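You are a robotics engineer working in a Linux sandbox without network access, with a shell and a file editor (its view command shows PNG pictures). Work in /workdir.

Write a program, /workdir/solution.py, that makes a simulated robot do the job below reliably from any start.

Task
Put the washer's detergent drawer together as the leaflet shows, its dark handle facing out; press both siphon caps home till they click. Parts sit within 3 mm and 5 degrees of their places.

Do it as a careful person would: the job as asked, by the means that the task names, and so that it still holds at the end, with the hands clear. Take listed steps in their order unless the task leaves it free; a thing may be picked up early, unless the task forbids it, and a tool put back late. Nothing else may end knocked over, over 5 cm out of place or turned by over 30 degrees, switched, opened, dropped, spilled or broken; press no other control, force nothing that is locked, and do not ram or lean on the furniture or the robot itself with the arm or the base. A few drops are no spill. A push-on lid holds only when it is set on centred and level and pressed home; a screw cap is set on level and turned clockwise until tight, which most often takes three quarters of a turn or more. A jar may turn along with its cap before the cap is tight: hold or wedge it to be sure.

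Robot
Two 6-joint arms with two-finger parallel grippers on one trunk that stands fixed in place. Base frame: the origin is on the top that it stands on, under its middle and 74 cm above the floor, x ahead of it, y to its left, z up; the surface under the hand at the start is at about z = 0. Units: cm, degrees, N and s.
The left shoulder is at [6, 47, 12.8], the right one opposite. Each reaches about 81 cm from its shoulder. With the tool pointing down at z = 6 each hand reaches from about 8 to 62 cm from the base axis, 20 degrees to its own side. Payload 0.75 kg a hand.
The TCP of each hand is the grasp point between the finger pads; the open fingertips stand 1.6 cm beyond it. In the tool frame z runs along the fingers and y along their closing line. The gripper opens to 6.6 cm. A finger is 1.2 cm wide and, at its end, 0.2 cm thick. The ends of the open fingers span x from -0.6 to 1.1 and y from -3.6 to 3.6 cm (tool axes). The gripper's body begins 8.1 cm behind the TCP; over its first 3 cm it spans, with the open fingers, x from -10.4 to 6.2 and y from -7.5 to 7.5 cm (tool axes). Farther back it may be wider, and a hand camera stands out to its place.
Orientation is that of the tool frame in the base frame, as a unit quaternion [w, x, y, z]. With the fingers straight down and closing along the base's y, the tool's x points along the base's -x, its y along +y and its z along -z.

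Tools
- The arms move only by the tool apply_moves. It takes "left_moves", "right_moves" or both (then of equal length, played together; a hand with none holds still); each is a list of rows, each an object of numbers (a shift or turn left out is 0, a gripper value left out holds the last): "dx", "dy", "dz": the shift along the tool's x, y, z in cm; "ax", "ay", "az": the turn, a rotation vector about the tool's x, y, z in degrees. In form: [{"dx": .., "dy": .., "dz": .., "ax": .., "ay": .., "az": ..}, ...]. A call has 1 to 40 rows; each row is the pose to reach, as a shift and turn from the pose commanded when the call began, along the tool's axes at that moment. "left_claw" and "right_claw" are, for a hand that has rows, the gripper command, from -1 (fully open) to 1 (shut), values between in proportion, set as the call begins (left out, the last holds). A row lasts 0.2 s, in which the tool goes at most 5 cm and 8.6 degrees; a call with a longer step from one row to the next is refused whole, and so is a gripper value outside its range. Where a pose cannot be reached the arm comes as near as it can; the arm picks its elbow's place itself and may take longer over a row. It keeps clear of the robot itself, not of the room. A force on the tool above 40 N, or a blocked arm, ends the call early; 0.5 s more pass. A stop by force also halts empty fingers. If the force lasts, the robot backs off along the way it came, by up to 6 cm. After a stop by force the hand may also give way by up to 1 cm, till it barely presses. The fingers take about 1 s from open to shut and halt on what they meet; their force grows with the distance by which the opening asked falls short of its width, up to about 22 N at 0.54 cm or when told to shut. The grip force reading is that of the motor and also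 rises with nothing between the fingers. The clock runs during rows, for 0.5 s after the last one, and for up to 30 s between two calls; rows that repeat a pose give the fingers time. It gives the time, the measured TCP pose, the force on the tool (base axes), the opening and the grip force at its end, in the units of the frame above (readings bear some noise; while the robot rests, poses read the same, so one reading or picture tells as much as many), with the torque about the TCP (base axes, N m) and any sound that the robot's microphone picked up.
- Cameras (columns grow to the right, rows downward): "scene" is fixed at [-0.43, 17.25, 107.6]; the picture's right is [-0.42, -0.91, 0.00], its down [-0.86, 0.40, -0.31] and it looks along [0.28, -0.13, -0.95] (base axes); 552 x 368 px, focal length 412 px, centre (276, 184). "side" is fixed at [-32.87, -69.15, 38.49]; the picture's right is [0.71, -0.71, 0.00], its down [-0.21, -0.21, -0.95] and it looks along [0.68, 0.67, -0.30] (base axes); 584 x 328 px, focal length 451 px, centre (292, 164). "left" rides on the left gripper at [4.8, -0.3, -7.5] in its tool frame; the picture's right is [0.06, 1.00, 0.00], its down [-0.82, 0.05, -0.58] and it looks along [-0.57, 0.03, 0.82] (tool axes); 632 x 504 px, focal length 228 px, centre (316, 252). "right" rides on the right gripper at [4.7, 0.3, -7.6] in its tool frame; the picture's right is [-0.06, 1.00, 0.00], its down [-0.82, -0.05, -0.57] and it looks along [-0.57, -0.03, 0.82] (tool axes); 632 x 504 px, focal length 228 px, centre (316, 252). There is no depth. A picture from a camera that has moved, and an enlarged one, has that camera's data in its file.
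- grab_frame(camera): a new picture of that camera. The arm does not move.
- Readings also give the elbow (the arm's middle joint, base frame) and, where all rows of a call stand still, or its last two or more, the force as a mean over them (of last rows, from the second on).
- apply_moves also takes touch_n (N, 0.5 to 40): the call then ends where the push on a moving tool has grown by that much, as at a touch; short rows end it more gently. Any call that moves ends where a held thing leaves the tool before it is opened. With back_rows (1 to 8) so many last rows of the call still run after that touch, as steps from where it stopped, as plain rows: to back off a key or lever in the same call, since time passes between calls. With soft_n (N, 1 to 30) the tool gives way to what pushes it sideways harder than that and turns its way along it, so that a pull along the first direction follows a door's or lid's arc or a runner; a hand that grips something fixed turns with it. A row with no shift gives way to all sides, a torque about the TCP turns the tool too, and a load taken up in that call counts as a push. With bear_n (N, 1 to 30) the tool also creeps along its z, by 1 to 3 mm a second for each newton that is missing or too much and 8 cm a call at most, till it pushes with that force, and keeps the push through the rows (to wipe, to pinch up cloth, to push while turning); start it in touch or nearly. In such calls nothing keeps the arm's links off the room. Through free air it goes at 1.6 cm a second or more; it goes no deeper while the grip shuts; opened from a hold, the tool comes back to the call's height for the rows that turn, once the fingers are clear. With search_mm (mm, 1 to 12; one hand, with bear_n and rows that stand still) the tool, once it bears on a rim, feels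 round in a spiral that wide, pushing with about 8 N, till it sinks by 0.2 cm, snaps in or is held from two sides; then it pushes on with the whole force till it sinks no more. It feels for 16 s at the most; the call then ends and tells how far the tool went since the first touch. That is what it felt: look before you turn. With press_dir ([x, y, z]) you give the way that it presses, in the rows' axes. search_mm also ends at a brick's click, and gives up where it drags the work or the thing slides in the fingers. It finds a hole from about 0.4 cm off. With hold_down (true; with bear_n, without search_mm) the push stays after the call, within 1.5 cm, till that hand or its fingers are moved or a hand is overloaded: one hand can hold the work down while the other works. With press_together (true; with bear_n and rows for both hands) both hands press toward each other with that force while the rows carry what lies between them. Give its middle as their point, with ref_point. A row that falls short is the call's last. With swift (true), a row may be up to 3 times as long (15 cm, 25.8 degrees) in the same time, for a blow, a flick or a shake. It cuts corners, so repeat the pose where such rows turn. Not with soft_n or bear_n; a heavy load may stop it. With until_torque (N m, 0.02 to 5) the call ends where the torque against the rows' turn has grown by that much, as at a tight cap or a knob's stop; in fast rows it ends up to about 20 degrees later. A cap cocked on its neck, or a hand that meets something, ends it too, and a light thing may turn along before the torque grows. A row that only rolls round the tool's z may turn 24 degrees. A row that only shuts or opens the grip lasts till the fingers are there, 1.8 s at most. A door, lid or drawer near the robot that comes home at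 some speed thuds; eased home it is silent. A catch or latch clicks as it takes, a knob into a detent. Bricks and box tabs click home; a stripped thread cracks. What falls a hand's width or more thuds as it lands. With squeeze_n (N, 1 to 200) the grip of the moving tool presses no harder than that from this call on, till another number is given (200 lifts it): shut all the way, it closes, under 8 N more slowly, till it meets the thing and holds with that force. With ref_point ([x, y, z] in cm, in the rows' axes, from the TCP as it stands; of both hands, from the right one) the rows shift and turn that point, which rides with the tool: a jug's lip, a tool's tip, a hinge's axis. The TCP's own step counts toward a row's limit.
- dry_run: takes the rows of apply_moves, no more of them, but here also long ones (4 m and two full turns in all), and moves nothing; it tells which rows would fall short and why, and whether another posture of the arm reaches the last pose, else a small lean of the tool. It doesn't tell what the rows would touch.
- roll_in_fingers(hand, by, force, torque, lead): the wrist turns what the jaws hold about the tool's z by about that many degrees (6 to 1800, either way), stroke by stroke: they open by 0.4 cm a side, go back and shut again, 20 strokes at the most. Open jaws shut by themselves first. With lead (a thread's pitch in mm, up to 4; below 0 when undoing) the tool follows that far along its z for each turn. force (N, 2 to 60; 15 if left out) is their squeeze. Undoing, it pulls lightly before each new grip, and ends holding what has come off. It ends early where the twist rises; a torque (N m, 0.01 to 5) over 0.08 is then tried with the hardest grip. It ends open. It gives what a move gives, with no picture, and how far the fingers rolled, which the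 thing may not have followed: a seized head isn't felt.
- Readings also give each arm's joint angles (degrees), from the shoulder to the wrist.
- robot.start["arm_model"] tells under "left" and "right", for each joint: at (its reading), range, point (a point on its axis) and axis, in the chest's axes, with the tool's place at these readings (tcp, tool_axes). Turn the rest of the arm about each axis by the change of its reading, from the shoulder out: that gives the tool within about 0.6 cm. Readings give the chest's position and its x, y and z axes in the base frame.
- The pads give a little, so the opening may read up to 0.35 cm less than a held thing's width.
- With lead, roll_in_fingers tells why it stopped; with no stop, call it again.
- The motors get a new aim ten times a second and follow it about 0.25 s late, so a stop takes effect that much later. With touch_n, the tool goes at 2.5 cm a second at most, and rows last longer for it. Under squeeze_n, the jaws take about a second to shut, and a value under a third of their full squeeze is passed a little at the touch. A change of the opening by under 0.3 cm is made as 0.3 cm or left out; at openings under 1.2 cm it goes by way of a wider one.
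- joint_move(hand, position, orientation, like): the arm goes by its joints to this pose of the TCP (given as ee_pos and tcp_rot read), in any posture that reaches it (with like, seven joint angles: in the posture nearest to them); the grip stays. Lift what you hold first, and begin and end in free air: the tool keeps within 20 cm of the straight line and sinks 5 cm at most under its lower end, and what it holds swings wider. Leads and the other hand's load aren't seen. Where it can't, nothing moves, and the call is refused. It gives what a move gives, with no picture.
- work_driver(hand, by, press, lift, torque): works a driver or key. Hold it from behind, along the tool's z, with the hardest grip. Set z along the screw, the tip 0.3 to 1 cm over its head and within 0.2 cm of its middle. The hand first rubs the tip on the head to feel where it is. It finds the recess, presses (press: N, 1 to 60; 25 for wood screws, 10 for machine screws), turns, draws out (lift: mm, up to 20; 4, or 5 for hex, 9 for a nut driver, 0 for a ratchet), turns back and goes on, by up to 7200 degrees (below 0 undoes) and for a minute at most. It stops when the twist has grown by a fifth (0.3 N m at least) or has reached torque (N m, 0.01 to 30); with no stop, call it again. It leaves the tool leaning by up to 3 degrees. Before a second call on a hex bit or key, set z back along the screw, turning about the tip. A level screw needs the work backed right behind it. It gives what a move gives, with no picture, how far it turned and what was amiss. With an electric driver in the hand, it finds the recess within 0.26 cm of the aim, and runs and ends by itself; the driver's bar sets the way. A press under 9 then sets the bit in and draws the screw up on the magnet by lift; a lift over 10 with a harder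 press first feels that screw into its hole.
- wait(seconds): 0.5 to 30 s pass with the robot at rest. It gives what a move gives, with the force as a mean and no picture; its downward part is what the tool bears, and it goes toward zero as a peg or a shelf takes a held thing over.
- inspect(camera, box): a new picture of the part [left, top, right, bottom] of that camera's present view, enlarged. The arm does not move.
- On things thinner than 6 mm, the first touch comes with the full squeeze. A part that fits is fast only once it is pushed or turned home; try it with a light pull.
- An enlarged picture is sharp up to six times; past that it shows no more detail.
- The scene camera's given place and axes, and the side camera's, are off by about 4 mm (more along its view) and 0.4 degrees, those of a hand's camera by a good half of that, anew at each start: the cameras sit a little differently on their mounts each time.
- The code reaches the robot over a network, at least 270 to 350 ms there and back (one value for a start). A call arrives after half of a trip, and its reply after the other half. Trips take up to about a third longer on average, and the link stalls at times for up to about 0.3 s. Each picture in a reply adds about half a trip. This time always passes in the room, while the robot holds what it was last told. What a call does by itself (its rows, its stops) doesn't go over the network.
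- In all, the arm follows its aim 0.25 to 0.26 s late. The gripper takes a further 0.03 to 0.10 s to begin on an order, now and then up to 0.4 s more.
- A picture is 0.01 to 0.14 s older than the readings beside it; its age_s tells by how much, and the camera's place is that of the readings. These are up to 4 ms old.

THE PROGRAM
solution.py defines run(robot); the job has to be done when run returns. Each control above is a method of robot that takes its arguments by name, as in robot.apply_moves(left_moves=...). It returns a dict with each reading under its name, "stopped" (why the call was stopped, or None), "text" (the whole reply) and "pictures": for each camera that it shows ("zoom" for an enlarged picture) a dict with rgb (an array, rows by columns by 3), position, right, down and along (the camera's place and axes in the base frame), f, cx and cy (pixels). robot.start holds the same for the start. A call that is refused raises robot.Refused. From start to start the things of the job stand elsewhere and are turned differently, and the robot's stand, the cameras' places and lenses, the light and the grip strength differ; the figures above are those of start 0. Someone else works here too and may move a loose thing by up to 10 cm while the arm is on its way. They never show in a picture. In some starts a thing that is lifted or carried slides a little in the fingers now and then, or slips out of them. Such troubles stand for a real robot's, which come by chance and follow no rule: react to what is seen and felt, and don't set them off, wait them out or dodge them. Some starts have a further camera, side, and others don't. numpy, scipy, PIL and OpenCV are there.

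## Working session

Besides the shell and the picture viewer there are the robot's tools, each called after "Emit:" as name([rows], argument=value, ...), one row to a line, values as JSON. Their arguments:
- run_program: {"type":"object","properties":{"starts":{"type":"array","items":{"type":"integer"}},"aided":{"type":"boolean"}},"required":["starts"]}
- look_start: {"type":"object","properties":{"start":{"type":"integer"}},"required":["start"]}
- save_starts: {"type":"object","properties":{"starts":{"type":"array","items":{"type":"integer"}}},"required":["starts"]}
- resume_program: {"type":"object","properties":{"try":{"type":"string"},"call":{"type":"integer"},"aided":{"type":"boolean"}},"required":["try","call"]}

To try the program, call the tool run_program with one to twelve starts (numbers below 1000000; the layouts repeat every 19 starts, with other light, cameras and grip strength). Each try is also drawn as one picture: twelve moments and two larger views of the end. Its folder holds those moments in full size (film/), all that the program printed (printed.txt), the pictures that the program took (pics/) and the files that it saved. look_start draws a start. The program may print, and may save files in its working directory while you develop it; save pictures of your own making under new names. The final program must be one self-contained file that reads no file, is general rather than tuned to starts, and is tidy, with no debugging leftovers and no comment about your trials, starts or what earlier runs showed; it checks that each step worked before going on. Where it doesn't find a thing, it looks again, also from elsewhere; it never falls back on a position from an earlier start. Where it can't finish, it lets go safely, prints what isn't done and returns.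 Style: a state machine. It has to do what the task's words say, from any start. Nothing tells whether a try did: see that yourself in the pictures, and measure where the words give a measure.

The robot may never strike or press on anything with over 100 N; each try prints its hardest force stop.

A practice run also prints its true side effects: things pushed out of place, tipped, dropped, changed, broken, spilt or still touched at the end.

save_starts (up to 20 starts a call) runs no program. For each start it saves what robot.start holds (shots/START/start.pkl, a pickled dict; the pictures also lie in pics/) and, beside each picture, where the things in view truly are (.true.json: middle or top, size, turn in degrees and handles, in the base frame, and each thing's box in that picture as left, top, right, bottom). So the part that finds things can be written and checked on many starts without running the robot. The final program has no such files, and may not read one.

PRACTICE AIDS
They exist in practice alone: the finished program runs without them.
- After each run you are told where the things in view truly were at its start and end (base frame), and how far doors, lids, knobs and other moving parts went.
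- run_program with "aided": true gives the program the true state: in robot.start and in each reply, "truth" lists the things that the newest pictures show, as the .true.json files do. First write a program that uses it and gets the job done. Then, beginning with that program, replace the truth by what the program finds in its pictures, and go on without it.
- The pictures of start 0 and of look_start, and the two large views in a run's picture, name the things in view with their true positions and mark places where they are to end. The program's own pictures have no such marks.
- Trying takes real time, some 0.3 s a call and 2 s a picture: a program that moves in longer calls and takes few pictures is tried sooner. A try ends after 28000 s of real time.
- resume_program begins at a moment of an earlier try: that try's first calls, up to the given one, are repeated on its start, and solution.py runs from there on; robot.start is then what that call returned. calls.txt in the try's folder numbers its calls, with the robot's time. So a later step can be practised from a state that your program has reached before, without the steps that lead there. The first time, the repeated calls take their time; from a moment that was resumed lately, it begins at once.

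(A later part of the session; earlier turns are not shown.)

```bash
cd /workdir; cat dev/p45_hand.py; cat dev/ed.py
```

```text
# ----------------------------------------------------------------------------
# Moving an arm
# ----------------------------------------------------------------------------

class Trouble(Exception):
    """A step has not worked."""


class Link:
    """The robot and its latest readings. `stops` counts the calls after which it held the pose that it read."""

    def __init__(self, robot):
        self.robot, self.reply, self.clicks, self.stops = robot, robot.start, 0, 0

    def _call(self, control, arguments):
        try:
            reply = getattr(self.robot, control)(**arguments)
        except self.robot.Refused as refusal:
            raise Trouble(f"{control} was refused: {refusal}") from None
        self.clicks += any(sound in str(reply.get("heard")) for sound in ("snap", "click"))
        return reply

    def act(self, control, **arguments):
        self.reply = self._call(control, arguments)
        self.stops += bool(self.reply["stopped"])
        return self.reply

    def picture(self, camera, box=None):
        if box is None:
            return self._call("grab_frame", dict(camera=camera))["pictures"][camera]
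        return self._call("inspect", dict(camera=camera, box=box))["pictures"]["zoom"]


class Friction:
    """By how much the command has to lead each joint, learnt from moves in like postures.

    A `way` tells for each joint where it is heading, from -1 through 0 (at rest) to 1.
    """

    SLACK = np.array([0.15, 1.05, 0.35, 0.2, 0.22, 0.2])

    def __init__(self):
        self.samples = [np.zeros((0, 8))] * 6

    @staticmethod
    def _kinship(a, b):
        apart = cdist(a[:, :6] * LEVERS, b[:, :6] * LEVERS, "sqeuclidean")
        return (0.3 + 0.05 * np.outer(a[:, 6], b[:, 6])) * np.exp(-apart / 9000) + 0.02 * np.exp(-apart / 250)

    def lead(self, q, way):
        lead = way * self.SLACK
        for j, known in enumerate(self.samples):
            weights = np.linalg.solve(self._kinship(known, known) + 0.025 * np.eye(len(known)), known[:, 7])
            lead[j] += self._kinship(np.r_[q, way[j]][None], known)[0] @ weights
        return lead

    def learn(self, q, way, moved, ahead):
        """A joint that has moved trails its command by its lead; one that has stuck needs at least as much."""
        stuck = (np.abs(moved) < 0.15) & (way * (ahead - self.lead(q, way)) > 0.1)
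        for j in np.flatnonzero((np.abs(way) == 1) & ((way * moved > 0.15) | stuck)):
            self.samples[j] = np.r_[self.samples[j][-120:], [[*q, way[j], ahead[j] - way[j] * self.SLACK[j]]]]


class Hand:
    """An arm with soft joints, which is steered by its joint readings.

    `drift` is the calibration's remaining error near the present pose, as last seen by the hand's
    camera. `load` is what it holds, `hold` the grip that it took, and `grip` where the tool now is
    in the load's frame. `mishaps` are the postures in which something has gone wrong.
    """

    STIFFNESS = np.array([43.0, 265.0, 227.0, 10.0, 37.0, 10.0])
    TIPS = np.array([[0, 0, FINGERTIP], [3.0, 0, FINGERTIP], [-3.0, 0, FINGERTIP]])

    def __init__(self, link, side):
        self.link, self.side = link, side
        self.calibration = Calibration(side, inv(self.reading()) @ told_pose(link.reply["pictures"][side]))
        self.friction, self.drift, self.mishaps = Friction(), np.eye(4), []
        self.command, self.stops = self.joints(), -1
        self.load = self.hold = self.grip = None

    def reading(self):
        w, x, y, z = self.link.reply[f"{self.side}_tcp_rot"]
        return pose(self.link.reply[f"{self.side}_ee_pos"], Rotation.from_quat([x, y, z, w]).as_matrix())

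    def joints(self):
        q = joints_for(self.side, self.reading())
        return np.delete(self.link.reply[f"{self.side}_joint angles"], 2) if q is None else q

    def opening(self):
        return self.link.reply[f"{self.side}_opening"]

    def bearing(self):
        """The upward force on the tool, friction in the joints included."""
        return self.link.reply[f"{self.side}_ft_force"][2]

    def links(self, q=None):
        return [self.drift @ T for T in self.calibration.links(self.joints() if q is None else q)]

    def tool(self):
        return self.links()[3]

    def camera(self):
        return self.tool() @ self.calibration.mount()

    def balls(self):
        return arm_balls(self.links(), self.opening())

    def load_balls(self):
        return None if self.load is None else part_balls(self.load.shape, inv(self.grip))

    def track_load(self):
        if self.load is not None:
            self.load.T = self.tool() @ inv(self.grip)

    def regrip(self, grip):
        """Note where the tool is in the load's frame, as far as flat fingers let that differ from the hold."""
        self.grip = self.hold.T @ from_twist(to_twist(inv(self.hold.T) @ grip) * (1, 0, 1, 0, 1, 0))
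        self.track_load()

    def is_closed_on(self, grip):
        return max(0.12, grip.width - 0.5) < self.opening() < grip.width + 0.4

    def is_askew(self):
        return gap(self.grip, self.hold.T)[1] > 15

    def reach(self, T):
        """The readings that put the tool at T, or as near as the arm's length allows."""
        inward = unit((shoulder(self.side) - T[:3, 3]) * (1, 1, 0))
        for short in np.arange(0, 4, 0.1):
            q = self.calibration.readings_for(pose(short * inward) @ inv(self.drift) @ T)
            if q is not None and q[2] > JOINT_LOW[2] and headroom(q) > -10:
                return np.clip(q, JOINT_LOW - 3, COMMAND_HIGH)
        raise Trouble(f"the {self.side} arm cannot reach its aim")

    def set_command(self, q):
        """Tell the arm outright where to be, near where it is. Rows only tell it how to move on from there."""
        T = chain(self.side, q)[3]
        x, y, z, w = Rotation.from_matrix(T[:3, :3]).as_quat().tolist()
        with contextlib.suppress(Trouble):
            self.link.act("joint_move", hand=self.side, position=T[:3, 3].tolist(), orientation=[w, x, y, z],
                          like=np.insert(q, 2, 0.0).tolist())
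        self.command, self.stops = q, self.link.stops

    def send(self, aims, pace=1.0, rests=0, **options):
        """Lead the joints through these commands, at a fraction of the top speed."""
        if self.stops < self.link.stops:
            self.set_command(self.joints())
        path, last = [], self.command
        for aim in np.minimum(np.reshape(aims, (-1, 6)), COMMAND_HIGH):
            count = math.ceil(max(1e-6, np.abs(aim - last) @ LEVERS / (6.0 * pace)))
            while True:
                leg = [last + (aim - last) * k / count for k in range(count + 1)]
                steps = [gap(a, b) for a, b in itertools.pairwise(chain(self.side, q)[3] for q in leg)]
                if (np.max(steps, 0) <= np.array([4.5, 8.0]) * pace).all():
                    break
                count += 1
            path, last = path + leg[1:], aim
        path += [last] * rests
        # A call's rows must turn by less than half a turn in all.
        for first in range(0, len(path), 25):
            self._send_rows(path[first:first + 25], options)

    def _send_rows(self, path, options):
        back = inv(chain(self.side, self.command)[3])
        twists = [to_twist(back @ chain(self.side, q)[3]) for q in path]
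        rows = [dict(zip(("dx", "dy", "dz", "ax", "ay", "az"), map(float, np.r_[v[:3], np.degrees(v[3:])])))
                for v in twists]
        reply = self.link.act("apply_moves", **{f"{self.side}_moves": rows}, **options)
        self.command = path[-1]
        self.track_load()
        if reply["stopped"]:
            raise Trouble(f"the {self.side} arm was stopped: {reply['stopped']}")
        if any(key.startswith(f"{self.side} hand") for key in reply):
            self.set_command(self.joints())
            if gap(self.reading(), chain(self.side, path[-1])[3])[0] > 4:
                raise Trouble(f"the {self.side} arm has fallen short")

    def _follow(self, line, since, pace, rests, learn=False):
        """Lead the joints through these readings, to the last of which they come from `since`."""
        before, way = self.joints(), np.clip((line[-1] - since) / 0.15, -1, 1)
        lead = self.friction.lead(line[-1], way)
        self.send([q + lead for q in line], pace, rests)
        if learn:
            self.friction.learn(self.joints(), way, self.joints() - before, self.command - self.joints())

    def travel(self, route):
        """Go through free air by these joint readings."""
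        self.drift = np.eye(4)
        for q in route:
            self._follow([self.joints(), q], self.joints(), 0.85 if self.load is None else 0.6, 2, True)

    def step(self, T, pace=0.5, rests=0, learn=False):
        """One straight move to T, good to a few mm."""
        start = self.tool()
        twist = to_twist(inv(start) @ T)
        count = math.ceil(max(1e-6, np.linalg.norm(twist[:3]) / 1.5, np.linalg.norm(twist[3:]) / 0.1))
        line = [self.reach(start @ from_twist(twist * k / count)) for k in range(1, count + 1)]
        self._follow(line, self.joints(), pace, rests, learn)

    def approach(self, T, way=-UP):
        """Ease up to T along `way`. With every joint coming from a known side, that is good to about a mm."""
        before, q = self.reach(pose(-0.6 * way) @ T), self.reach(T)
        run = np.copysign(np.maximum(np.abs(q - before), 0.1 + 0.12 / LEVERS), q - before)
        self._follow([q - run], self.joints(), 0.4, 1, True)
        self._follow([q - t * run for t in (0.8, 0.55, 0.35, 0.18, 0.07, 0)], q - run, 0.4, 1, True)

    def miss(self, T, points=TIPS):
        """How far points of the tool's frame are from where T would put them: sideways, and upward."""
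        off = carry(self.tool(), points) - carry(T, points)
        return np.linalg.norm(off[:, :2], axis=1).max(), off[:, 2].mean()

    def settle(self, T, within, points=TIPS, way=-UP, tries=7):
        """Approach T till the points are `within` cm of their places sideways, and nearly so in height."""
        for count in range(tries):
            self.approach(T, way)
            aside, above = self.miss(T, points)
            if aside <= within * (1 + 0.15 * count) and abs(above) <= 0.25:
                return
        if aside > 0.5 or abs(above) > 0.5:
            raise Trouble(f"the {self.side} hand does not get to its aim")

    def push(self, force):
        """Press with the fingertips, by bending the soft joints as that force (N) would."""
        def tip(joints):
            return carry(self.links(joints)[3], self.TIPS[0]) / 100

        q = self.joints()
        torque = np.array([(tip(q + nudge) - tip(q)) @ force / math.radians(0.01) for nudge in 0.01 * np.eye(6)])
        bend = np.degrees(torque / self.STIFFNESS)
        self.send([q + self.friction.lead(q, np.clip(bend / 0.3, -1, 1)) + bend], pace=0.15, rests=1)

    def open(self, width):
        self.load = self.hold = self.grip = None
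        self.send([], rests=1, **{f"{self.side}_claw": max(-1.0, 1 - 2 * width / FULL_OPENING)})

    def shut(self):
        self.send([], rests=2, **{f"{self.side}_claw": 1.0})
def edit(p,*pairs):
    p='dev/'+p; s=open(p).read()
    for a,b in pairs:
        if isinstance(a,tuple):
            i=s.index(a[0]); j=s.index(a[1],i) if a[1] else len(s); s=s[:i]+b+s[j:]
        else:
            assert a in s,(p,a); s=s.replace(a,b)
    open(p,'w').write(s)
```

```bash
cd /workdir; cat dev/p25_things.py | sed -n 1,189p
```

```text
# ----------------------------------------------------------------------------
# The things of the job
# ----------------------------------------------------------------------------

FLOOR, RIM, LEDGE = 0.4, 4.4, 0.8
DIVIDER_X, BAY_X = 2.7, {"blue": 0.0, "green": 5.5}
POST_Y, POST_TOP, INSERT_Y, GATE_X, GATE_Y, PEG_Y, PEG_TOP = 6.2, 3.5, -4.0, -5.68, 1.0, -10.95, 3.2
CAP_RADIUS, CAP_LENGTH, PLATE_HEIGHT = 1.05, 5.6, 5.8
HOLDER_FLOOR, HOLDER_PITCH = 0.8, 4.5
LEAFLET_LEAN, LEAFLET_DEPTH = 30.0, 19.0
FINGERTIP, FULL_OPENING = 1.6, 6.6
HALF_TURN, OVERTURN, TOPPLE = turn("z", 180), turn("y", 180), turn("x", -90)
SWIVELS = (0, -14, 14, -28, 28)


def tool_down(yaw, lean=0.0):
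    """The tool pointing down; a lean moves the wrist toward `yaw` and raises the camera's side."""
    return turn("z", yaw) @ turn("y", 180 + lean)


def with_tip_at(tip, attitude):
    return pose(tip) @ attitude @ shift(z=-FINGERTIP)


class Grip:
    """A tool pose in a thing's frame, and the width that the fingers close on."""

    def __init__(self, T, width, play=2.6):
        self.T, self.width = T, width
        self.wide, self.loose = min(FULL_OPENING, width + play), min(FULL_OPENING, width + min(play, 1.4))


def top_grips(place, width, leans=(0, 20), play=2.6):
    """Grips across the y of `place`, with the lower corner of the fingertips at its origin."""
    leans = sorted({sign * lean for lean in leans for sign in (-1, 1)})
    return [Grip(place @ with_tip_at(0.6 * abs(math.sin(math.radians(lean))) * UP, tool_down(yaw, lean)), width, play)
            for lean in leans for yaw in (0, 180)]


# The side that tells which way round a part lies: its normal, dark spots on lighter ground, and the turn that hides it.
Face = collections.namedtuple("Face", "normal spots ground backward")


class Node:
    """Something with a pose: a camera, or a thing."""

    def __init__(self, T=None):
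        self.T = None if T is None else T.copy()


class Thing(Node):
    """Something on the table. Its pose is None while it is not known; `near` is where it was then last seen.

    `rest` is its pose when it rests at the origin, `twins` are the turns that leave it
    alike, and `lookalikes` the moves that leave its outline much alike. It is sought
    within the range of `yaws`. It is `astray` if it has fallen, and may then lie tilted or on
    other things; `falls` are the poses in which it lies on the bare table after that.
    """

    def __init__(self, name, shape, grips=(), rest=np.eye(4), twins=(np.eye(4),), lookalikes=(), yaws=(0, 180), falls=()):
        self.name, self.shape, self.body, self.grips = name, shape, shape, grips
        self.rest, self.twins, self.lookalikes, self.yaws = rest, twins, lookalikes, yaws
        self.falls = [shift(z=-carry(T, shape.corners)[:, 2].min()) @ T for T in (R @ pose(-shape.middle) for R in falls)]
        self.radius, self.near = np.linalg.norm(np.ptp(shape.bounds, axis=0)) / 2, None
        self.core = shape.boxes[0].mean(0) * UP
        self.astray, self.examined, self.faces = False, False, ()
        super().__init__()

    def middle(self):
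        return carry(self.T, self.shape.middle)


class Part(Thing):
    """A thing that goes into the drawer.

    `seat` is its place in the drawer's frame, `hurdles` are the heights above that at which
    it has to get through something narrow, and `bias` is the way off its seat in which that is easiest.
    The fingers open at the height `let_go`. `swivels` are the angles by which closing fingers may
    turn it on the table. `odd_grips` (place, width) serve only to pick it up after a fall, and
    all `faces` but the last only to tell how it has fallen.
    """

    def __init__(self, name, shape, grips, seat, hurdles, let_go=0.0, swivels=(0,), faces=(), bias=np.zeros(3),
                 odd_grips=(), **more):
        super().__init__(name, shape, grips, **more)
        self.seat, self.hurdles, self.bias, self.let_go = seat, hurdles, bias, let_go
        self.swivels, self.faces = swivels, faces
        self.odd_grips = [grip for place, width in odd_grips for grip in top_grips(place, width, (0, 20, 35), 1.2)]
        self.seated = self.lifted = False
        self.wants_press = bool(shape.rods)
        self.stands = self.rest[2, 3] != HOLDER_FLOOR
        (x0, y0, _), (x1, y1, _) = shape.bounds
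        self.feet = np.array([[x0, 0, 0], [x1, 0, 0], [0, y0, 0], [0, y1, 0]])


def make_drawer():
    """Origin under the middle of the tub; y runs from the front to the back."""
    tub = [block(-8.5, -8.2, -10, 10, 0, RIM), block(8.2, 8.5, -10, 10, 0, RIM),
           block(-8.2, 8.2, -10, -9.7, 0, RIM), block(-8.2, 8.2, 9.7, 10, 0, RIM),
           block(-7, 7, -12.1, -10, 0, LEDGE)]
    hiders = [block(-8.2, 8.2, -9.7, 9.7, 0, FLOOR), slab(-3.4, GATE_Y, 0.8, 1.0, 0, RIM),
              slab(-7.9, GATE_Y, 0.6, 1.0, 0, RIM)]
    hiders += [slab(x, y, 1.0, 0.6, 0, RIM - 0.05) for x in (-DIVIDER_X, DIVIDER_X) for y in (-9.4, 9.4)]
    hiders += [slab(x, POST_Y, 1.0, 1.0, 0, POST_TOP) for x in BAY_X.values()]
    hiders += [slab(x, INSERT_Y + y, 3.2, 0.3, 0, 1.2) for x in BAY_X.values() for y in (-2.9, 2.9)]
    hiders += [slab(x, PEG_Y, 0.9, 0.9, 0, PEG_TOP) for x in (-5, 5)]
    marks = [(slab(x, 1.9, 2.4, 1.4, 0, FLOOR + 0.02), UP, colour) for colour, x in BAY_X.items()]
    marks += [(slab(x, 0, 0.23, 17.6, 0, FLOOR + 0.02), UP, "line") for x in (-DIVIDER_X, DIVIDER_X)]
    places = [shift(x, y, RIM - 1.2) @ turn("z", 90) for x, y in ((-8.35, -3), (-8.35, 4), (8.35, 1.5))]
    places += [shift(x, y, RIM - 1.2) for x in (-5.6, 0) for y in (-9.85, 9.85)]
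    grips = [grip for place in places for grip in top_grips(place, 0.3, (0, 15, 30))]
    lookalikes = [shift(y=-1.0), HALF_TURN, shift(y=-1.0) @ HALF_TURN, shift(y=-2.1) @ HALF_TURN]
    return Thing("drawer", Shape("white", tub, hiders, marks=marks, step=0.3), grips, lookalikes=lookalikes, yaws=(0, 360))


def make_leaflet():
    """A sheet that leans back toward its y."""
    shape = Shape("white", [block(-21, 21, 0, 0.2, 0, 30.4)], step=0.6)
    return Thing("leaflet", shape, rest=turn("x", -LEAFLET_LEAN), yaws=(-135, -45))


def make_holder():
    bars = [slab(0, y + side, 10, 0.8, 0, 2.2) for y in (-HOLDER_PITCH, 0, HOLDER_PITCH) for side in (-0.6, 0.6)]
    return Thing("holder", Shape("wood", hiders=[slab(0, 0, 10, 12, 0, HOLDER_FLOOR)] + bars))


def make_plate(name, colour, length, tab, seat):
    cuts = [slab(x, 0, 0.8, 0.4, -0.02, 0.4) for x in (-length / 2 + 0.05, length / 2 - 0.05)]
    shape = Shape(colour, [slab(0, 0, length, 0.3, 0, 4.0), slab(0, 0, tab, 0.3, 4.0, PLATE_HEIGHT)],
                  step=0.25 if length > 10 else 0.12, blanks=cuts)
    grips = top_grips(shift(z=4.35), 0.3, (0, 12, 24, 36))
    odd = [(shift(0, -0.03, 4.9) @ TOPPLE @ turn("z", 90), tab), (shift(z=1.3) @ OVERTURN, 0.3)]
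    odd += [(shift(side * (length / 2 - 1.3), 0, 1.8) @ turn("y", 90 * side), 0.3) for side in (-1, 1)]
    if length < FULL_OPENING:
        odd.append((shift(0, -0.03, 1.5) @ TOPPLE @ turn("z", 90), length))
    else:
        odd += [(shift(x, -0.03, 2.0) @ TOPPLE, 4.0) for x in (-8.5, -6.5, -4.5, 4.5, 6.5, 8.5)]
    return Part(name, shape, grips, seat, [RIM - FLOOR], rest=shift(z=HOLDER_FLOOR), twins=(np.eye(4), HALF_TURN),
                lookalikes=[shift(x=x * length) for x in (-0.12, -0.06, 0.06, 0.12)], falls=[TOPPLE], odd_grips=odd)


def make_insert(name, colour):
    walls = [slab(x, 0, 0.28, 5.4, 0, 3.8) for x in (-2.31, 2.31)]
    walls += [slab(0, y, 4.34, 0.28, 0, 3.8) for y in (-2.56, 2.56)]
    hiders = [slab(0, 0, 4.4, 4.9, 0, 0.3), slab(0, 0, 4.4, 0.4, 0, 3.8)]
    shape = Shape(colour, walls + [slab(0, 0, 2.6, 0.4, 3.8, 5.8)], hiders, step=0.15)
    grips = top_grips(shift(z=4.25), 0.4, (0, 12, 24, 36, 46, 55))
    grips += top_grips(shift(z=2.2) @ turn("z", 90), 4.9, (46, 55, 62))
    odd = [(shift(z=1.8) @ OVERTURN @ turn("z", 90), 4.9)]
    odd += [(shift(0.2 * side, 0, 1.6) @ turn("y", 90 * side), 5.4) for side in (-1, 1)]
    seat = shift(BAY_X[colour], INSERT_Y, FLOOR)
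    return Part(name, shape, grips, seat, [PLATE_HEIGHT, 0.75], swivels=SWIVELS, twins=(np.eye(4), HALF_TURN),
                lookalikes=[turn("z", 90)], falls=[TOPPLE, turn("y", 90), turn("x", 141)], odd_grips=odd)


def make_fascia():
    """The handle is on the side of -y."""
    shape = Shape("white", [slab(0, 0, 19.0, 1.8, 0, 6.0)], [block(-5.5, 5.5, -1.3, -0.9, 3.0, 4.4)])
    grips = top_grips(shift(z=4.5), 1.8, (0, 12, 24, 36, 46))
    along = np.arange(-4.5, 5, 1.0)
    spots, ground = (np.array([[x, y, z] for x in along]) for y, z in ((-1.2, 3.9), (-0.92, 5.4)))
    handle = Face(np.array([0, -1.0, 0]), spots, ground, HALF_TURN)
    spots, ground = (np.array([[side * x + dx, 0, 0] for side in (-1, 1) for dx in (-0.15, 0, 0.15)]) for x in (5.0, 3.5))
    holes = Face(-UP, spots, ground, shift(z=6.0) @ OVERTURN)
    odd = [(shift(x, -0.6 * side, 3.0) @ turn("x", -90 * side), 6.0) for side in (-1, 1) for x in (-6.5, -4, 4, 6.5)]
    odd.append((shift(z=1.5) @ OVERTURN, 1.8))
    return Part("fascia", shape, grips, shift(0, PEG_Y, LEDGE), [RIM - LEDGE], swivels=SWIVELS, faces=(holes, handle),
                bias=np.array([0, -0.17, 0]), falls=[TOPPLE, inv(TOPPLE)], odd_grips=odd)


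def make_cap(colour):
    """Origin in the middle of the mouth; z runs to the closed end, and x down when it lies."""
    shape = Shape(colour, rods=[(0, 0, CAP_RADIUS, 0, CAP_LENGTH)], step=0.2)
    grips = [Grip(shift(z=4.3 if slant < 60 else 2.8) @ tool_down(yaw, lean) @ shift(z=0.55 - FINGERTIP), 2 * CAP_RADIUS)
             for slant in (40, 47, 54, 70, 90, 110, 130) for yaw, lean in ((0, -slant), (180, slant))]
    ring = np.array([[math.cos(a), math.sin(a), 0.0] for a in np.arange(12) * math.pi / 6])
    mouth = Face(-UP, 0.25 * ring, 0.83 * ring, shift(z=CAP_LENGTH) @ turn("x", 180))
    return Part(f"{colour} cap", shape, grips, shift(BAY_X[colour], POST_Y, FLOOR), [POST_TOP - FLOOR], 1.2, SWIVELS, [mouth],
                rest=shift(-CAP_LENGTH / 2, 0, CAP_RADIUS) @ turn("y", 90), twins=[turn("z", a) for a in range(0, 360, 15)],
                falls=[np.eye(4)])


def make_parts():
    """The parts in the order of the leaflet."""
    dividers = [make_plate(f"{name} divider", "grey", 19.2, 4.0, shift(x, 0, FLOOR) @ turn("z", 90))
                for name, x in (("right", DIVIDER_X), ("left", -DIVIDER_X))]
    gate = make_plate("gate", "yellow", 4.8, 2.4, shift(GATE_X, GATE_Y, FLOOR))
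    inserts = [make_insert("softener insert", "blue"), make_insert("bleach insert", "green")]
    return [make_cap("blue"), make_cap("green"), *dividers, gate, *inserts, make_fascia()]
```

```bash
cd /workdir; cat dev/p60_world.py; cat dev/lg.sh; cat dev/build.py
```

```text
# ----------------------------------------------------------------------------
# What is known of the table, and the looks that keep it up to date
# ----------------------------------------------------------------------------

NEAREST_WALL = 59.5


def globe(middle, radius):
    """Points that span a ball."""
    return middle + radius * np.r_[np.eye(3), -np.eye(3), unit(list(itertools.product((-1, 1), repeat=3)))]


class World:
    """The hands, and the things where they were last seen."""

    def __init__(self, robot):
        self.link = Link(robot)
        self.hands = [Hand(self.link, side) for side in SIDE]
        self.drawer, self.leaflet, self.holder, self.parts = make_drawer(), make_leaflet(), make_holder(), make_parts()
        self.things = [self.leaflet, self.drawer, self.holder] + self.parts
        self.gate = next(part for part in self.parts if part.name == "gate")
        self.lenses = {name: View(picture) for name, picture in robot.start["pictures"].items()}
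        self.gains = {"scene": white_balance(self.lenses["scene"].rgb)}
        self.side_wall, self.drawer_at_first, self.last_scene = NEAREST_WALL, None, None

    def other(self, hand):
        return next(other for other in self.hands if other is not hand)

    def hand_with(self, thing):
        return next((hand for hand in self.hands if hand.load is thing), None)

    def known(self, *but):
        return [thing for thing in self.things if thing.T is not None and thing not in but]

    def room(self, *but, beside=None):
        """The room without these things and what the hands hold; with the other arm, if it is for the hand `beside`."""
        held = [hand.load for hand in self.hands]
        groups = [(np.eye(4), [*FURNITURE, block(-50, 150, self.side_wall, 99, -9, 150)])]
        groups += [(thing.T, thing.shape.boxes) for thing in self.known(*but, *held)]
        if self.leaflet.T is not None:
            groups.append((self.leaflet.T @ inv(self.leaflet.rest), [block(-21, 21, LEAFLET_DEPTH - 4, 40, 0, 26)]))
            wall = self.leaflet.T[0, 3] + LEAFLET_DEPTH
            groups.append((np.eye(4), [block(wall, wall + 20, -99, 99, -9, 150)]))
        if beside is None:
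            return Room(groups)
        other = self.other(beside)
        if other.load is not None:
            groups.append((other.load.T, other.load.shape.boxes))
        return Room(groups, other.balls())

    def view(self, hand=None, around=None):
        """A picture from a hand's camera or else the scene's, enlarged around these points if any are given."""
        name = hand.side if hand else "scene"
        lens, box = self.lenses[name], None
        if around is not None:
            c = carry(inv(hand.camera() if hand else lens.told), around)
            u = np.clip(lens.project(c), 0, lens.size)
            part = max((np.ptp(u, axis=0) / lens.size).max(), 1 / 6, lens.f / max(c[:, 2].mean(), 1.0) / 40)
            if part < 0.9:
                corner = np.clip((u.min(0) + u.max(0) - part * lens.size) / 2, 0, (1 - part) * lens.size)
                box = [int(round(v)) for v in (*corner, *(corner + part * lens.size))]
        picture = self.link.picture(name, box)
        view = View(picture, Node(hand.camera()) if hand else None, self.gains.get(name, 1.0))
        view.blind = self._arms_in(view, hand)
        if hand is None and self.last_scene is not None:
            view.compare(self.last_scene)
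        return view

    def _arms_in(self, view, own):
        """Where the robot hides the table. The fingers' outline is taken from their dark paint."""
        height, width = view.blind.shape
        eye, grid = view.camera.T[:3, 3], np.stack(np.meshgrid(np.arange(1.5, width, 4), np.arange(1.5, height, 4)), -1)
        far = eye + 200 * view.rays(grid.reshape(-1, 2))
        fingers = np.concatenate([hand.balls()[:FINGER_BALLS] + (0, 0, 0, 0.25) for hand in self.hands])
        mast = MAST_AND_HEAD[np.linalg.norm(MAST_AND_HEAD[:, :3] - eye, axis=1) > 12]
        arms = np.concatenate([hand.balls()[FINGER_BALLS:] for hand in self.hands if hand is not own] + [mast])
        arms, fingers = (cv2.resize(behind_balls(eye, far, balls).reshape(grid.shape[:2]).astype(np.float32), (width, height))
                         for balls in (arms, fingers))
        dark = cv2.morphologyEx((likeness(view.soft, "dark") > 0.6).astype(np.float32), cv2.MORPH_OPEN, np.ones((3, 3)))
        return np.maximum(arms, fingers * cv2.dilate(dark, np.ones((5, 5))))

    def find_side_wall(self, hand):
        """Look where the wood of the table ends beside a hand."""
        view, ys = self.view(hand), np.arange(NEAREST_WALL - 3, 80, 0.2)
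        strip = np.array([[[x, y, 0.0] for y in ys] for x in hand.tool()[0, 3] + np.arange(-8.0, 2.0)])
        wood = view.sample(1 - likeness(view.soft, "grey"), view.pixels(strip)).mean(0) > 0.5
        self.side_wall = max(NEAREST_WALL, ys[np.argmin(wood[:-1].tolist() + [False])] - 0.5)

    def put(self, thing, T):
        """Note a thing's pose. The holder of the plates is where the gate stands."""
        if thing is self.gate and not (thing.lifted or thing.astray):
            self.holder.T = None if T is None else T @ inv(thing.rest)
        thing.T = T

    def lose(self, thing):
        """Forget a thing's pose, but not its whereabouts. The drawer is never far from where it was."""
        thing.near = thing.middle()
        if thing is not self.drawer:
            self.put(thing, None)

    def sits(self, part):
        """Whether a part is in its seat, or as near as it is when it is let go."""
        corners = part.shape.corners
        offsets = [carry(inv(self.drawer.T @ part.seat @ twin) @ part.T, corners) - corners for twin in part.twins]
        return any(np.abs(off[:, :2]).max() < 0.5 and off[:, 2].max() < part.let_go + 0.3 for off in offsets)

    def join(self, part):
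        """A seated part is from then on seen as a piece of the drawer."""
        part.seated, part.T = True, None
        self.drawer.shape = Assembly(self.drawer.body, [(some.shape, some.seat) for some in self.parts if some.seated])

    def confirm(self, thing, T, hand=None, doubtful=True):
        """Look closely at whether a thing rests near T, and if so keep its exact pose.

        A fit that has strayed from its start is tried again from where it has got to, with the lookalikes.
        """
        was, reach = thing.T, 0.6 + thing.radius / 20
        view = self.view(hand, globe(carry(T, thing.shape.middle), thing.radius + 1.5 + 1.5 * thing.astray))
        eye = view.camera.T[:3, 3]
        wary = thing is self.drawer or (doubtful and thing.near is not None and not thing.astray)
        for attempt, least in enumerate((0.72, 0.72, 0.68 if wary else GOOD_FIT)):
            poses = [T @ move for move in [np.eye(4), *(thing.lookalikes if doubtful or attempt else ())]]
            if thing.astray and attempt:
                poses += upsets(thing, T, eye, 20 + attempt)
            elif thing.astray and doubtful:
                poses += [pose(up * unit(eye - G[:3, 3])) @ G for G in self.guesses(thing, view) for up in (0, 1.5, 3)]
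            self.put(thing, T)
            quality, _ = best_fit([(view, thing)], [[(thing, start)] for start in poses], lambda: [table_tie(thing)],
                                  self.known(), reach, loyal=thing.astray)
            shown = Edges(view, thing, self.known()).search(4).open.sum() > min(80, 0.3 * len(Edges(view, thing).p))
            distance, angle = gap(T, thing.T)
            if shown and quality > least and (attempt == 2 or (distance < reach and angle < 20)):
                self.put(thing, thing.T)
                thing.examined &= not thing.astray
                return True
            keep = quality > GOOD_FIT or attempt or thing.astray or not doubtful
            T = thing.T if keep else next(iter(self.guesses(thing, view)), T)
        self.put(thing, was)
        return False

    def guesses(self, thing, view):
        """Likely poses of a thing, where there is room for it. The dividers stand in the holder's outer slots."""
        rests = [thing.rest, *(thing.falls if thing.astray else ())]
        rated = [pair for rest in rests for pair in Silhouette(view, thing, self.known(self.holder), rest).guesses()]
        found = [T for rate, T in sorted(rated, key=lambda pair: -pair[0]) if rate > 0.35]
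        if thing.astray:
            found.append(self.drawer.T @ thing.seat)
        elif thing.shape.colour == "grey" and self.holder.T is not None:
            found = [self.holder.T @ shift(y=y) @ thing.rest for y in (-HOLDER_PITCH, HOLDER_PITCH)] + found
        others = [other for other in self.known(thing, self.holder) if other is not self.leaflet]
        room = self.room(thing, self.holder)
        return [T for T in found if thing is self.leaflet or (room.gap(part_balls(thing.shape, T), table=False) > -1.5 and all(
            np.linalg.norm(carry(T, thing.shape.middle) - other.middle()) > 1.5 for other in others))]

    def looks_fallen(self, thing, view):
        """Whether a thing's paint fills the outline of a fall much better than that of its usual rest."""
        thing.astray = True
        silhouettes = [Silhouette(view, thing, self.known(self.holder), rest) for rest in (thing.rest, *thing.falls)]
        usual, *fallen = (max((rate for rate, _ in some.guesses()), default=0) for some in silhouettes)
        return max(fallen) > usual + 0.15

    def seek(self, thing, view, hand=None):
        """Look for a thing anywhere in a view. One that has been seen before may have fallen since."""
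        if thing is self.leaflet:
            thing.T = next(iter(self.guesses(thing, view)), None)
            return thing.T is not None
        thing.examined, cases = False, [False]
        if thing.falls and thing.near is not None:
            cases = [True, False] if self.looks_fallen(thing, view) else [False, True]
        for thing.astray in cases:
            if any(self.confirm(thing, T, hand) for T in self.guesses(thing, view)[:3 if thing.astray else 5]):
                return True
        return False

    def scene_views(self, whole, thing):
        """Ever more trouble to find a thing: near where it was, in the whole picture, and bit by bit."""
        in_holder = thing.shape.colour == "grey" and not thing.lifted and self.holder.T is not None
        if in_holder or thing.near is not None:
            yield self.view(around=globe(self.holder.middle() if in_holder else thing.near, thing.radius + 8))
        yield whole
        for x, y in itertools.product((28, 8, 48), (22, -22, 0, -42, 42)):
            yield self.view(around=globe(np.array([x, y, 2.0]), 15))

    def survey(self, wanted=()):
        """Check with the scene camera where everything is, `wanted` things closely. Returns what it cannot find."""
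        view = self.view()
        loose = [part for part in self.parts if not part.seated and not self.hand_with(part)]
        lost = []
        for thing in [self.drawer, self.leaflet] + sorted(loose, key=lambda part: (part.shape.colour == "grey", -part.radius)):
            if thing.T is None:
                lost.append(thing)
            elif thing is not self.leaflet:
                rate = Silhouette(view, thing, self.known(self.holder), thing.T).rate()[0]
                if (thing in wanted or rate < 0.2) and not self.confirm(thing, thing.T, doubtful=False):
                    lost.append(thing)
        for thing in self.known():
            if thing in lost:
                self.lose(thing)
        missing = [thing for thing in lost if not any(self.seek(thing, some) for some in self.scene_views(view, thing))]
        if not any(thing.astray for thing in wanted):
            self.last_scene = view
        return missing
#!/bin/bash
# lg.sh RUNDIR FROM TO [grep -v pattern]
grep -v -E "^ +(File|r = |self\.|~|job|state)${4:+|$4}" runs/$1/log.txt | awk -v a=${2:-0} -v b=${3:-99999} '$1+0>=a && $1+0<=b' | sed -E 's/-0\./-./g; s/([ [|a-z])0\./\1./g; s/ +/ /g' | cut -c1-200
"""build.py [extra files]: concatenates dev/p*.py (and extras) into solution.py"""
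import glob,sys
parts=[open(f).read().strip('\n') for f in sorted(glob.glob('dev/p[0-9][0-9]_*.py'))+sys.argv[1:]]
open('solution.py','w').write('\n\n\n'.join(parts)+'\n')
compile(open('solution.py').read(),'solution.py','exec')
print(sum(p.count('\n')+3 for p in parts),'lines')
```

```bash
cd /workdir; grep -n -E "hand over|hand_over|plan|shove|Setback|MOVE" runs/033_start9/log.txt | tail -40 | cut -c1-190; echo; grep -n -E "Setback|stand_down|put_away|touch_down|Trouble" runs/033_start6/log.txt | tail -14 | cut -c1-200; tail -12 runs/033_start6/log.txt | cut -c1-220
```

```text
48:  75   172 Setback: forced drop.
56:  87   204 TAKE hand over right divider left cost 2.3 lean 2>2
60: 101   236 Setback: the left hand does not get to its aim.
67: 113   268 TAKE hand over right divider left cost 4.9 lean 36>36
75: 144   368 TAKE hand over right divider right cost -0.5 lean 78>78
80: 156   397   hand_over done 
100: 187   481 Setback: the right divider is not to be seen.
113: 208   547 Setback: the right divider is not to be seen.
128: 232   617 Setback: the right divider is not to be seen.
141: 253   682 Setback: the right divider is not to be seen.
149: 268   731 Setback: the right divider is not to be seen.
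165: 292   800 Setback: the right divider is not to be seen.
185: 327   892 Setback: forced drop.
195: 344   952 TAKE hand over fascia right cost 11.8 lean 19>19
201: 362  1002 TAKE hand over fascia left cost 7.8 lean 18>18
206: 376  1033   hand_over done 
208: 382  1052 TAKE shove drawer right cost 4.6 lean 1>1
214: 402  1103 TAKE shove drawer right cost 4.2 lean 1>1
220: 420  1146 TAKE shove drawer right cost 5.3 lean 1>1
226: 438  1189 TAKE shove drawer right cost 4.3 lean 1>1
232: 456  1230 TAKE shove drawer right cost 3.7 lean 1>1
238: 474  1271 TAKE shove drawer right cost 3.9 lean 1>1
244: 492  1313 TAKE shove drawer right cost 4.9 lean 1>1
250: 512  1362 TAKE shove drawer right cost 3.9 lean 14>14
256: 532  1414 TAKE shove drawer right cost 6.3 lean 15>15
265: 569  1511 Setback: no hand can bring the fascia to its place.
268: 572  1511 Setback: no hand can bring the fascia to its place.
271: 575  1511 Setback: no hand can bring the fascia to its place.
274: 578  1511 Setback: no hand can bring the fascia to its place.
277: 581  1511 Setback: no hand can bring the fascia to its place.
280: 584  1511 Setback: no hand can bring the fascia to its place.
283: 587  1511 Setback: no hand can bring the fascia to its place.

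73: 115   279 Setback: no hand can bring the right divider to its place.
84: 139   344 Setback: the right hand does not get to its aim.
93: 154   392 Setback: the right divider is not where it was.
100: 164   421 Setback: no hand can bring the right divider to its place.
111: 189   492 Setback: the left hand does not get to its aim.
128: 218   557 Setback: the fingers have not closed on the right divider.
146: 246   618 Setback: forced drop.
187: 332   890 Setback: the fingers have not closed on the fascia.
328: 530  1297 Setback: the fascia does not go in.
455: 695  1612 Setback: the fascia does not go in.
462: 710  1658   touch_down  
598: 889  1960 Setback: the fascia does not go in.
736:1062  2265 Setback: the fascia does not go in.
745:1076  2294   !! touch_down the left hand does not get to its aim 
1064  2271       at [0.44 0.28 7.51|-0.1 -0.1 -0.5] [ 1. -1. -4.]
1065  2271   look drawer [ 32.1   1.7 -83.9] drift [0.22 -1.54 0.14|-0.5 -1.0 0.1] 401:l dr0.97
1065  2271   get_clear left fascia 
1066  2272   get_clear right None 
1067  2274       at [0.57 0.14 7.75|0.2 -0.3 -0.4] [-0. -2. -3.]
1067  2274   get_clear left fascia 
1068  2276       at [0.69 1.65 9.44|-0.5 1.0 -0.6] [-0. -0. -6.]
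1076  2294   !! touch_down the left hand does not get to its aim 
1080  2307   get_clear right None 
1082  2316 Not done: the blue cap is not in; the green cap is not in; the right divider is not in; the left divider is not in; the gate is not in; the softener insert is not in; the bleach insert is not in; the fascia is
1082  2316 
1082  2316 calls 1082 real 3204 seated 0
```

```bash
cd /workdir; cat dev/x_debug.py | head -150; cat dev/rec.py | head -80
```

```text
def place_of(thing, T):
    L = T @ inv(thing.rest)
    return np.r_[L[:2, 3], yaw_of(L)] if not thing.astray else np.r_[carry(T, thing.shape.middle), T[2, :3]]
import pickle, sys, time, traceback, os
np.set_printoptions(precision=2, suppress=True, linewidth=200)
_LOG = open('log.txt', 'w'); _S = dict(n=0, calls=0, pics=0, world=None, depth=0, t0=time.time()); _KEEP = {}
_print = print
def print(*a):
    w = _S['world']
    _print('%4d %5.0f' % (_S['calls'], w.link.reply.get('time_s', 0) if w else 0), *a, file=_LOG, flush=True)
def _say(*a):
    print(*a); _print(*a)
def _draw(view, edges, text):
    im = np.ascontiguousarray((255 * (view.rgb.clip(0, 255) / 255) ** 0.75).astype(np.uint8))
    for e in edges:
        if e.view is not view or not len(e.p): continue
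        u = view.pixels(carry(e.part.T, e.p))
        ok = ((np.abs(e.misfit()[0]) < 2 * e.sharpness()[:, None]) * e.weight).max(1) > 0.2
        for q, o, v in zip(u, ok, e.open):
            cv2.circle(im, tuple(int(x) for x in np.round(q * 16)), 14, (0, 255, 255) if o else (255, 0, 0) if v else (255, 0, 255), -1, cv2.LINE_AA, 4)
    cv2.putText(im, text, (5, 20), 0, 0.6, (255, 255, 0), 2)
    return im[..., ::-1]
_PAIRS = {}
_fit = fit
def share(edges):
    return soundness(edges)
def fit(pairs, ties, others, reach):
    for v, p in pairs: _PAIRS.setdefault(v, {})[p] = list(others)
    return _fit(pairs, ties, others, reach)
def _flush(tag):
    out = []
    for v, parts in _PAIRS.items():
        ed = [Edges(v, p, [o for o in oth if o.T is not None]).search(4) for p, oth in parts.items() if p.T is not None]
        txt = '%d:%s ' % (v.number, v.name[0]) + ' '.join('%s%.2f' % (e.part.name[:2], share([e])) for e in ed)
        cv2.imwrite('v%03d.jpg' % v.number, _draw(v, ed, txt + ' ' + tag), [1, 88]); out.append(txt)
        _KEEP[v.number].update(fitted=v.camera.T, poses={t.name: t.T for t in _S['world'].things})
    _PAIRS.clear()
    return ' | '.join(out[-3:])
_view = World.view
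def _view2(self, hand=None, around=None):
    v = _view(self, hand, around); _S['n'] += 1; v.number, v.name = _S['n'], hand.side if hand else 'scene'
    _KEEP[v.number] = dict(name=v.name, png=cv2.imencode('.png', v.rgb.clip(0, 255).astype(np.uint8))[1], blind=np.packbits(v.blind > 0), f=v.f, centre=v.centre, camera=v.camera.T,
                           changed=np.packbits(v.changed > 0), astray=[t.name for t in self.things if t.astray], before={t.name: t.T for t in self.things}, seated=[p.name for p in self.parts if p.seated], tools=[h.tool() for h in self.hands], loads=[h.load and h.load.name for h in self.hands], q=[h.joints() for h in self.hands], call=_S['calls'])
    return v
World.view = _view2
def _fmt(T):
    v = to_twist(T); return '[%.2f %.2f %.2f|%.1f %.1f %.1f]' % (*v[:3], *np.degrees(v[3:]))
def _wrap(cls, name, after=None, before=None):
    f = getattr(cls, name, None)
    if f is None: return
    def g(self, *a, **k):
        if before: print(before(self, *a, **k))
        try:
            r = f(self, *a, **k)
        except Trouble as t:
            if not hasattr(t, 'said'): t.said = True; print('  !!', name, t, _flush(name))
            raise
        if name == 'look' and len(a[0]) == 2: return r
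        if after: print(' ', name, after(self, r, *a, **k), _flush(name))
        return r
    g.__name__ = name
    setattr(cls, name, g)
def _rel(part):
    w = _S['world']; T = inv(w.drawer.T @ part.seat) @ part.T
    return _fmt(min((T @ t for t in part.twins), key=lambda X: gap(X, np.eye(4))[1]))
def _mv(m): return '%s %s %s cost %.1f lean %.0f>%.0f' % (m.purpose, m.thing.name, m.hand.side, m.cost, angle_between((m.start @ m.grip.T)[:3, 2], -UP), angle_between((m.end @ m.grip.T)[:3, 2], -UP))
def _drift(h): return _fmt(inv(h.calibration.links(h.joints())[3]) @ h.tool())
_wrap(World, 'confirm', lambda s, r, t, *a, **k: '%s %s %s' % (t.name, r, None if t.T is None else place_of(t, t.T).round(1)))
_wrap(Calibration, 'learn', before=lambda s, q, c, cov: '  learn %s %s %s' % (s.side, _fmt(inv(s.camera(q)) @ c), _flush('cal')))
_wrap(Skills, 'look', lambda s, r, h, t, a=None: '%s %s drift %s' % (t.name, place_of(t, t.T).round(1), _drift(h[0])))
_wrap(Skills, 'examine', lambda s, r, p: '%s %s' % (p.name, place_of(p, p.T).round(1)))
_wrap(Skills, 'locate', lambda s, r, h, p: '%s %s %s q%.2f' % (p.name, r, place_of(p, p.T).round(2), _S['q']))
_wrap(Skills, 'hand_over', lambda s, r, h: 'done')
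_wrap(Skills, 'take', lambda s, r, m: 'opening %.2f slip %s' % (m.hand.opening(), _fmt(inv(m.grip.T) @ m.hand.grip)), lambda s, m: 'TAKE ' + _mv(m))
_wrap(Skills, 'observe', lambda s, r, h: '%s grip %s dr %s q%.2f' % (_rel(h.load), _fmt(inv(h.hold.T) @ h.grip), place_of(s.world.drawer, s.world.drawer.T).round(1), _S['q']))
_wrap(Skills, 'release', lambda s, r, m: '%s %s q%.2f' % (r, _rel(m.thing), _S['q']))
_wrap(Skills, 'press', lambda s, r, p: s.world.link.clicks)
_wrap(Skills, 'search', lambda s, r, t: '%s %s' % (t.name, r))
_wrap(Skills, 'touch_down', lambda s, r, m: '')
_wrap(Skills, 'get_clear', lambda s, r, h: '%s %s' % (h.side, h.load and h.load.name))
_wrap(Skills, 'insert', before=lambda s, m: 'INSERT %s q %s' % (_mv(m), m.hand.calibration.readings_for(m.end @ m.grip.T).round()))
_wrap(World, 'find_side_wall', lambda s, r, h: s.side_wall)
_wrap(Hand, 'set_command', lambda s, r, q: '%s %s %s' % (s.side, (s.joints() - q).round(2), s.link.reply['stopped']))
_best = best_fit
def best_fit(*a, **k):
    r = _best(*a, **k); _S['q'] = r[0]; return r
_ARM = []
_send = Hand._send_rows
def _send2(self, path, options):
    _send(self, path, options)
    _ARM.append((_S['calls'], self.side, self.command, self.joints(), len(path)))
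    if self.load is not None and getattr(self.load, 'seat', None) is not None and np.linalg.norm((inv(_S['world'].drawer.T @ self.load.seat) @ self.load.T)[:2, 3]) < 2:
        print('      at', _rel(self.load), np.round(self.link.reply[self.side + '_ft_force']))
Hand._send_rows = _send2
class _Robot:
    def __init__(s, r): s.r, s.start, s.Refused = r, r.start, r.Refused
    def __getattr__(s, n):
        def g(**k):
            _S['calls'] += 1
            try: r = getattr(s.r, n)(**k)
            except s.Refused as e:
                print('   REFUSED', n, e); raise
            odd = {k: v for k, v in r.items() if k not in s.start and k not in ('pictures', 'truth', 'text') and v is not None and 'mean' not in k and 'joints allow' not in k and 'so far' not in k and k != 'taken' and 'times; it' not in k}
            if odd or r.get('stopped'): print('   reply', n, odd, r.get('stopped'))
            if r.get('truth'): _S['truth'] = r['truth']
            return r
        return g
def run(robot):
    try:
        job = _S['job'] = Job(_Robot(robot)); _S['world'] = job.world
        job.run()
    except Exception:
        print(traceback.format_exc()); _print(traceback.format_exc()[-300:])
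    print(_flush('end'))
    pickle.dump(_ARM, open('arm.pkl', 'wb'))
    pickle.dump(_KEEP, open('views.pkl', 'wb'))
    _say('calls', _S['calls'], 'real %.0f' % (time.time() - _S['t0']), 'seated', sum(p.seated for p in _S['world'].parts))
from lib import *
_K={}
def record(run):
    if run not in _K: _K[run]=pickle.load(open(f'runs/{run}/views.pkl','rb'))
    return _K[run]
def rview(run,n,fitted=True):
    k=record(run)[n]; T=k['fitted'] if fitted and 'fitted' in k else k['camera']
    rgb=cv2.imdecode(k['png'],1)
    v=View(dict(rgb=rgb,f=k['f'],cx=k['centre'][0]+.5,cy=k['centre'][1]+.5,position=T[:3,3],right=T[:3,0],down=T[:3,1],along=T[:3,2]))
    v.blind=np.unpackbits(k['blind'])[:v.blind.size].reshape(v.blind.shape).astype(np.float32); v.k=k
    return v
def rthings(run,n,key='poses'):
    k=record(run)[n]; th={t.name:t for t in [make_drawer(),make_leaflet(),make_holder()]+make_parts()}
    for nm,T in k.get(key,k['before']).items(): th[nm].T=T
    return th
class _Still:
    Refused=RuntimeError
    def __init__(s,L): s.start=pickle.load(open(f'shots/{L}/start.pkl','rb'))
def set_joints(w,h,q):
    T=chain(h.side,q)[3]; w.link.reply=dict(w.link.reply); x,y,z,ww=Rotation.from_matrix(T[:3,:3]).as_quat()
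    w.link.reply[h.side+'_ee_pos'],w.link.reply[h.side+'_tcp_rot']=T[:3,3],[ww,x,y,z]
def rworld(run,n,key='poses'):
    k=record(run)[n]; w=World(_Still(int(run.split('start')[1])%19))
    for t in w.things: t.T=k.get(key,k['before'])[t.name]
    for p in w.parts:
        if p.name in k['seated']: w.join(p)
    for i,h in enumerate(w.hands):
        set_joints(w,h,k['q'][i])
        ks=[v for v in record(run).values()][-60:]
        E=np.array([joints_for(h.side,v['tools'][i])-v['q'][i] for v in ks if joints_for(h.side,v['tools'][i]) is not None]); h.calibration.offsets[:6]=np.median(E,0)
    return w
```

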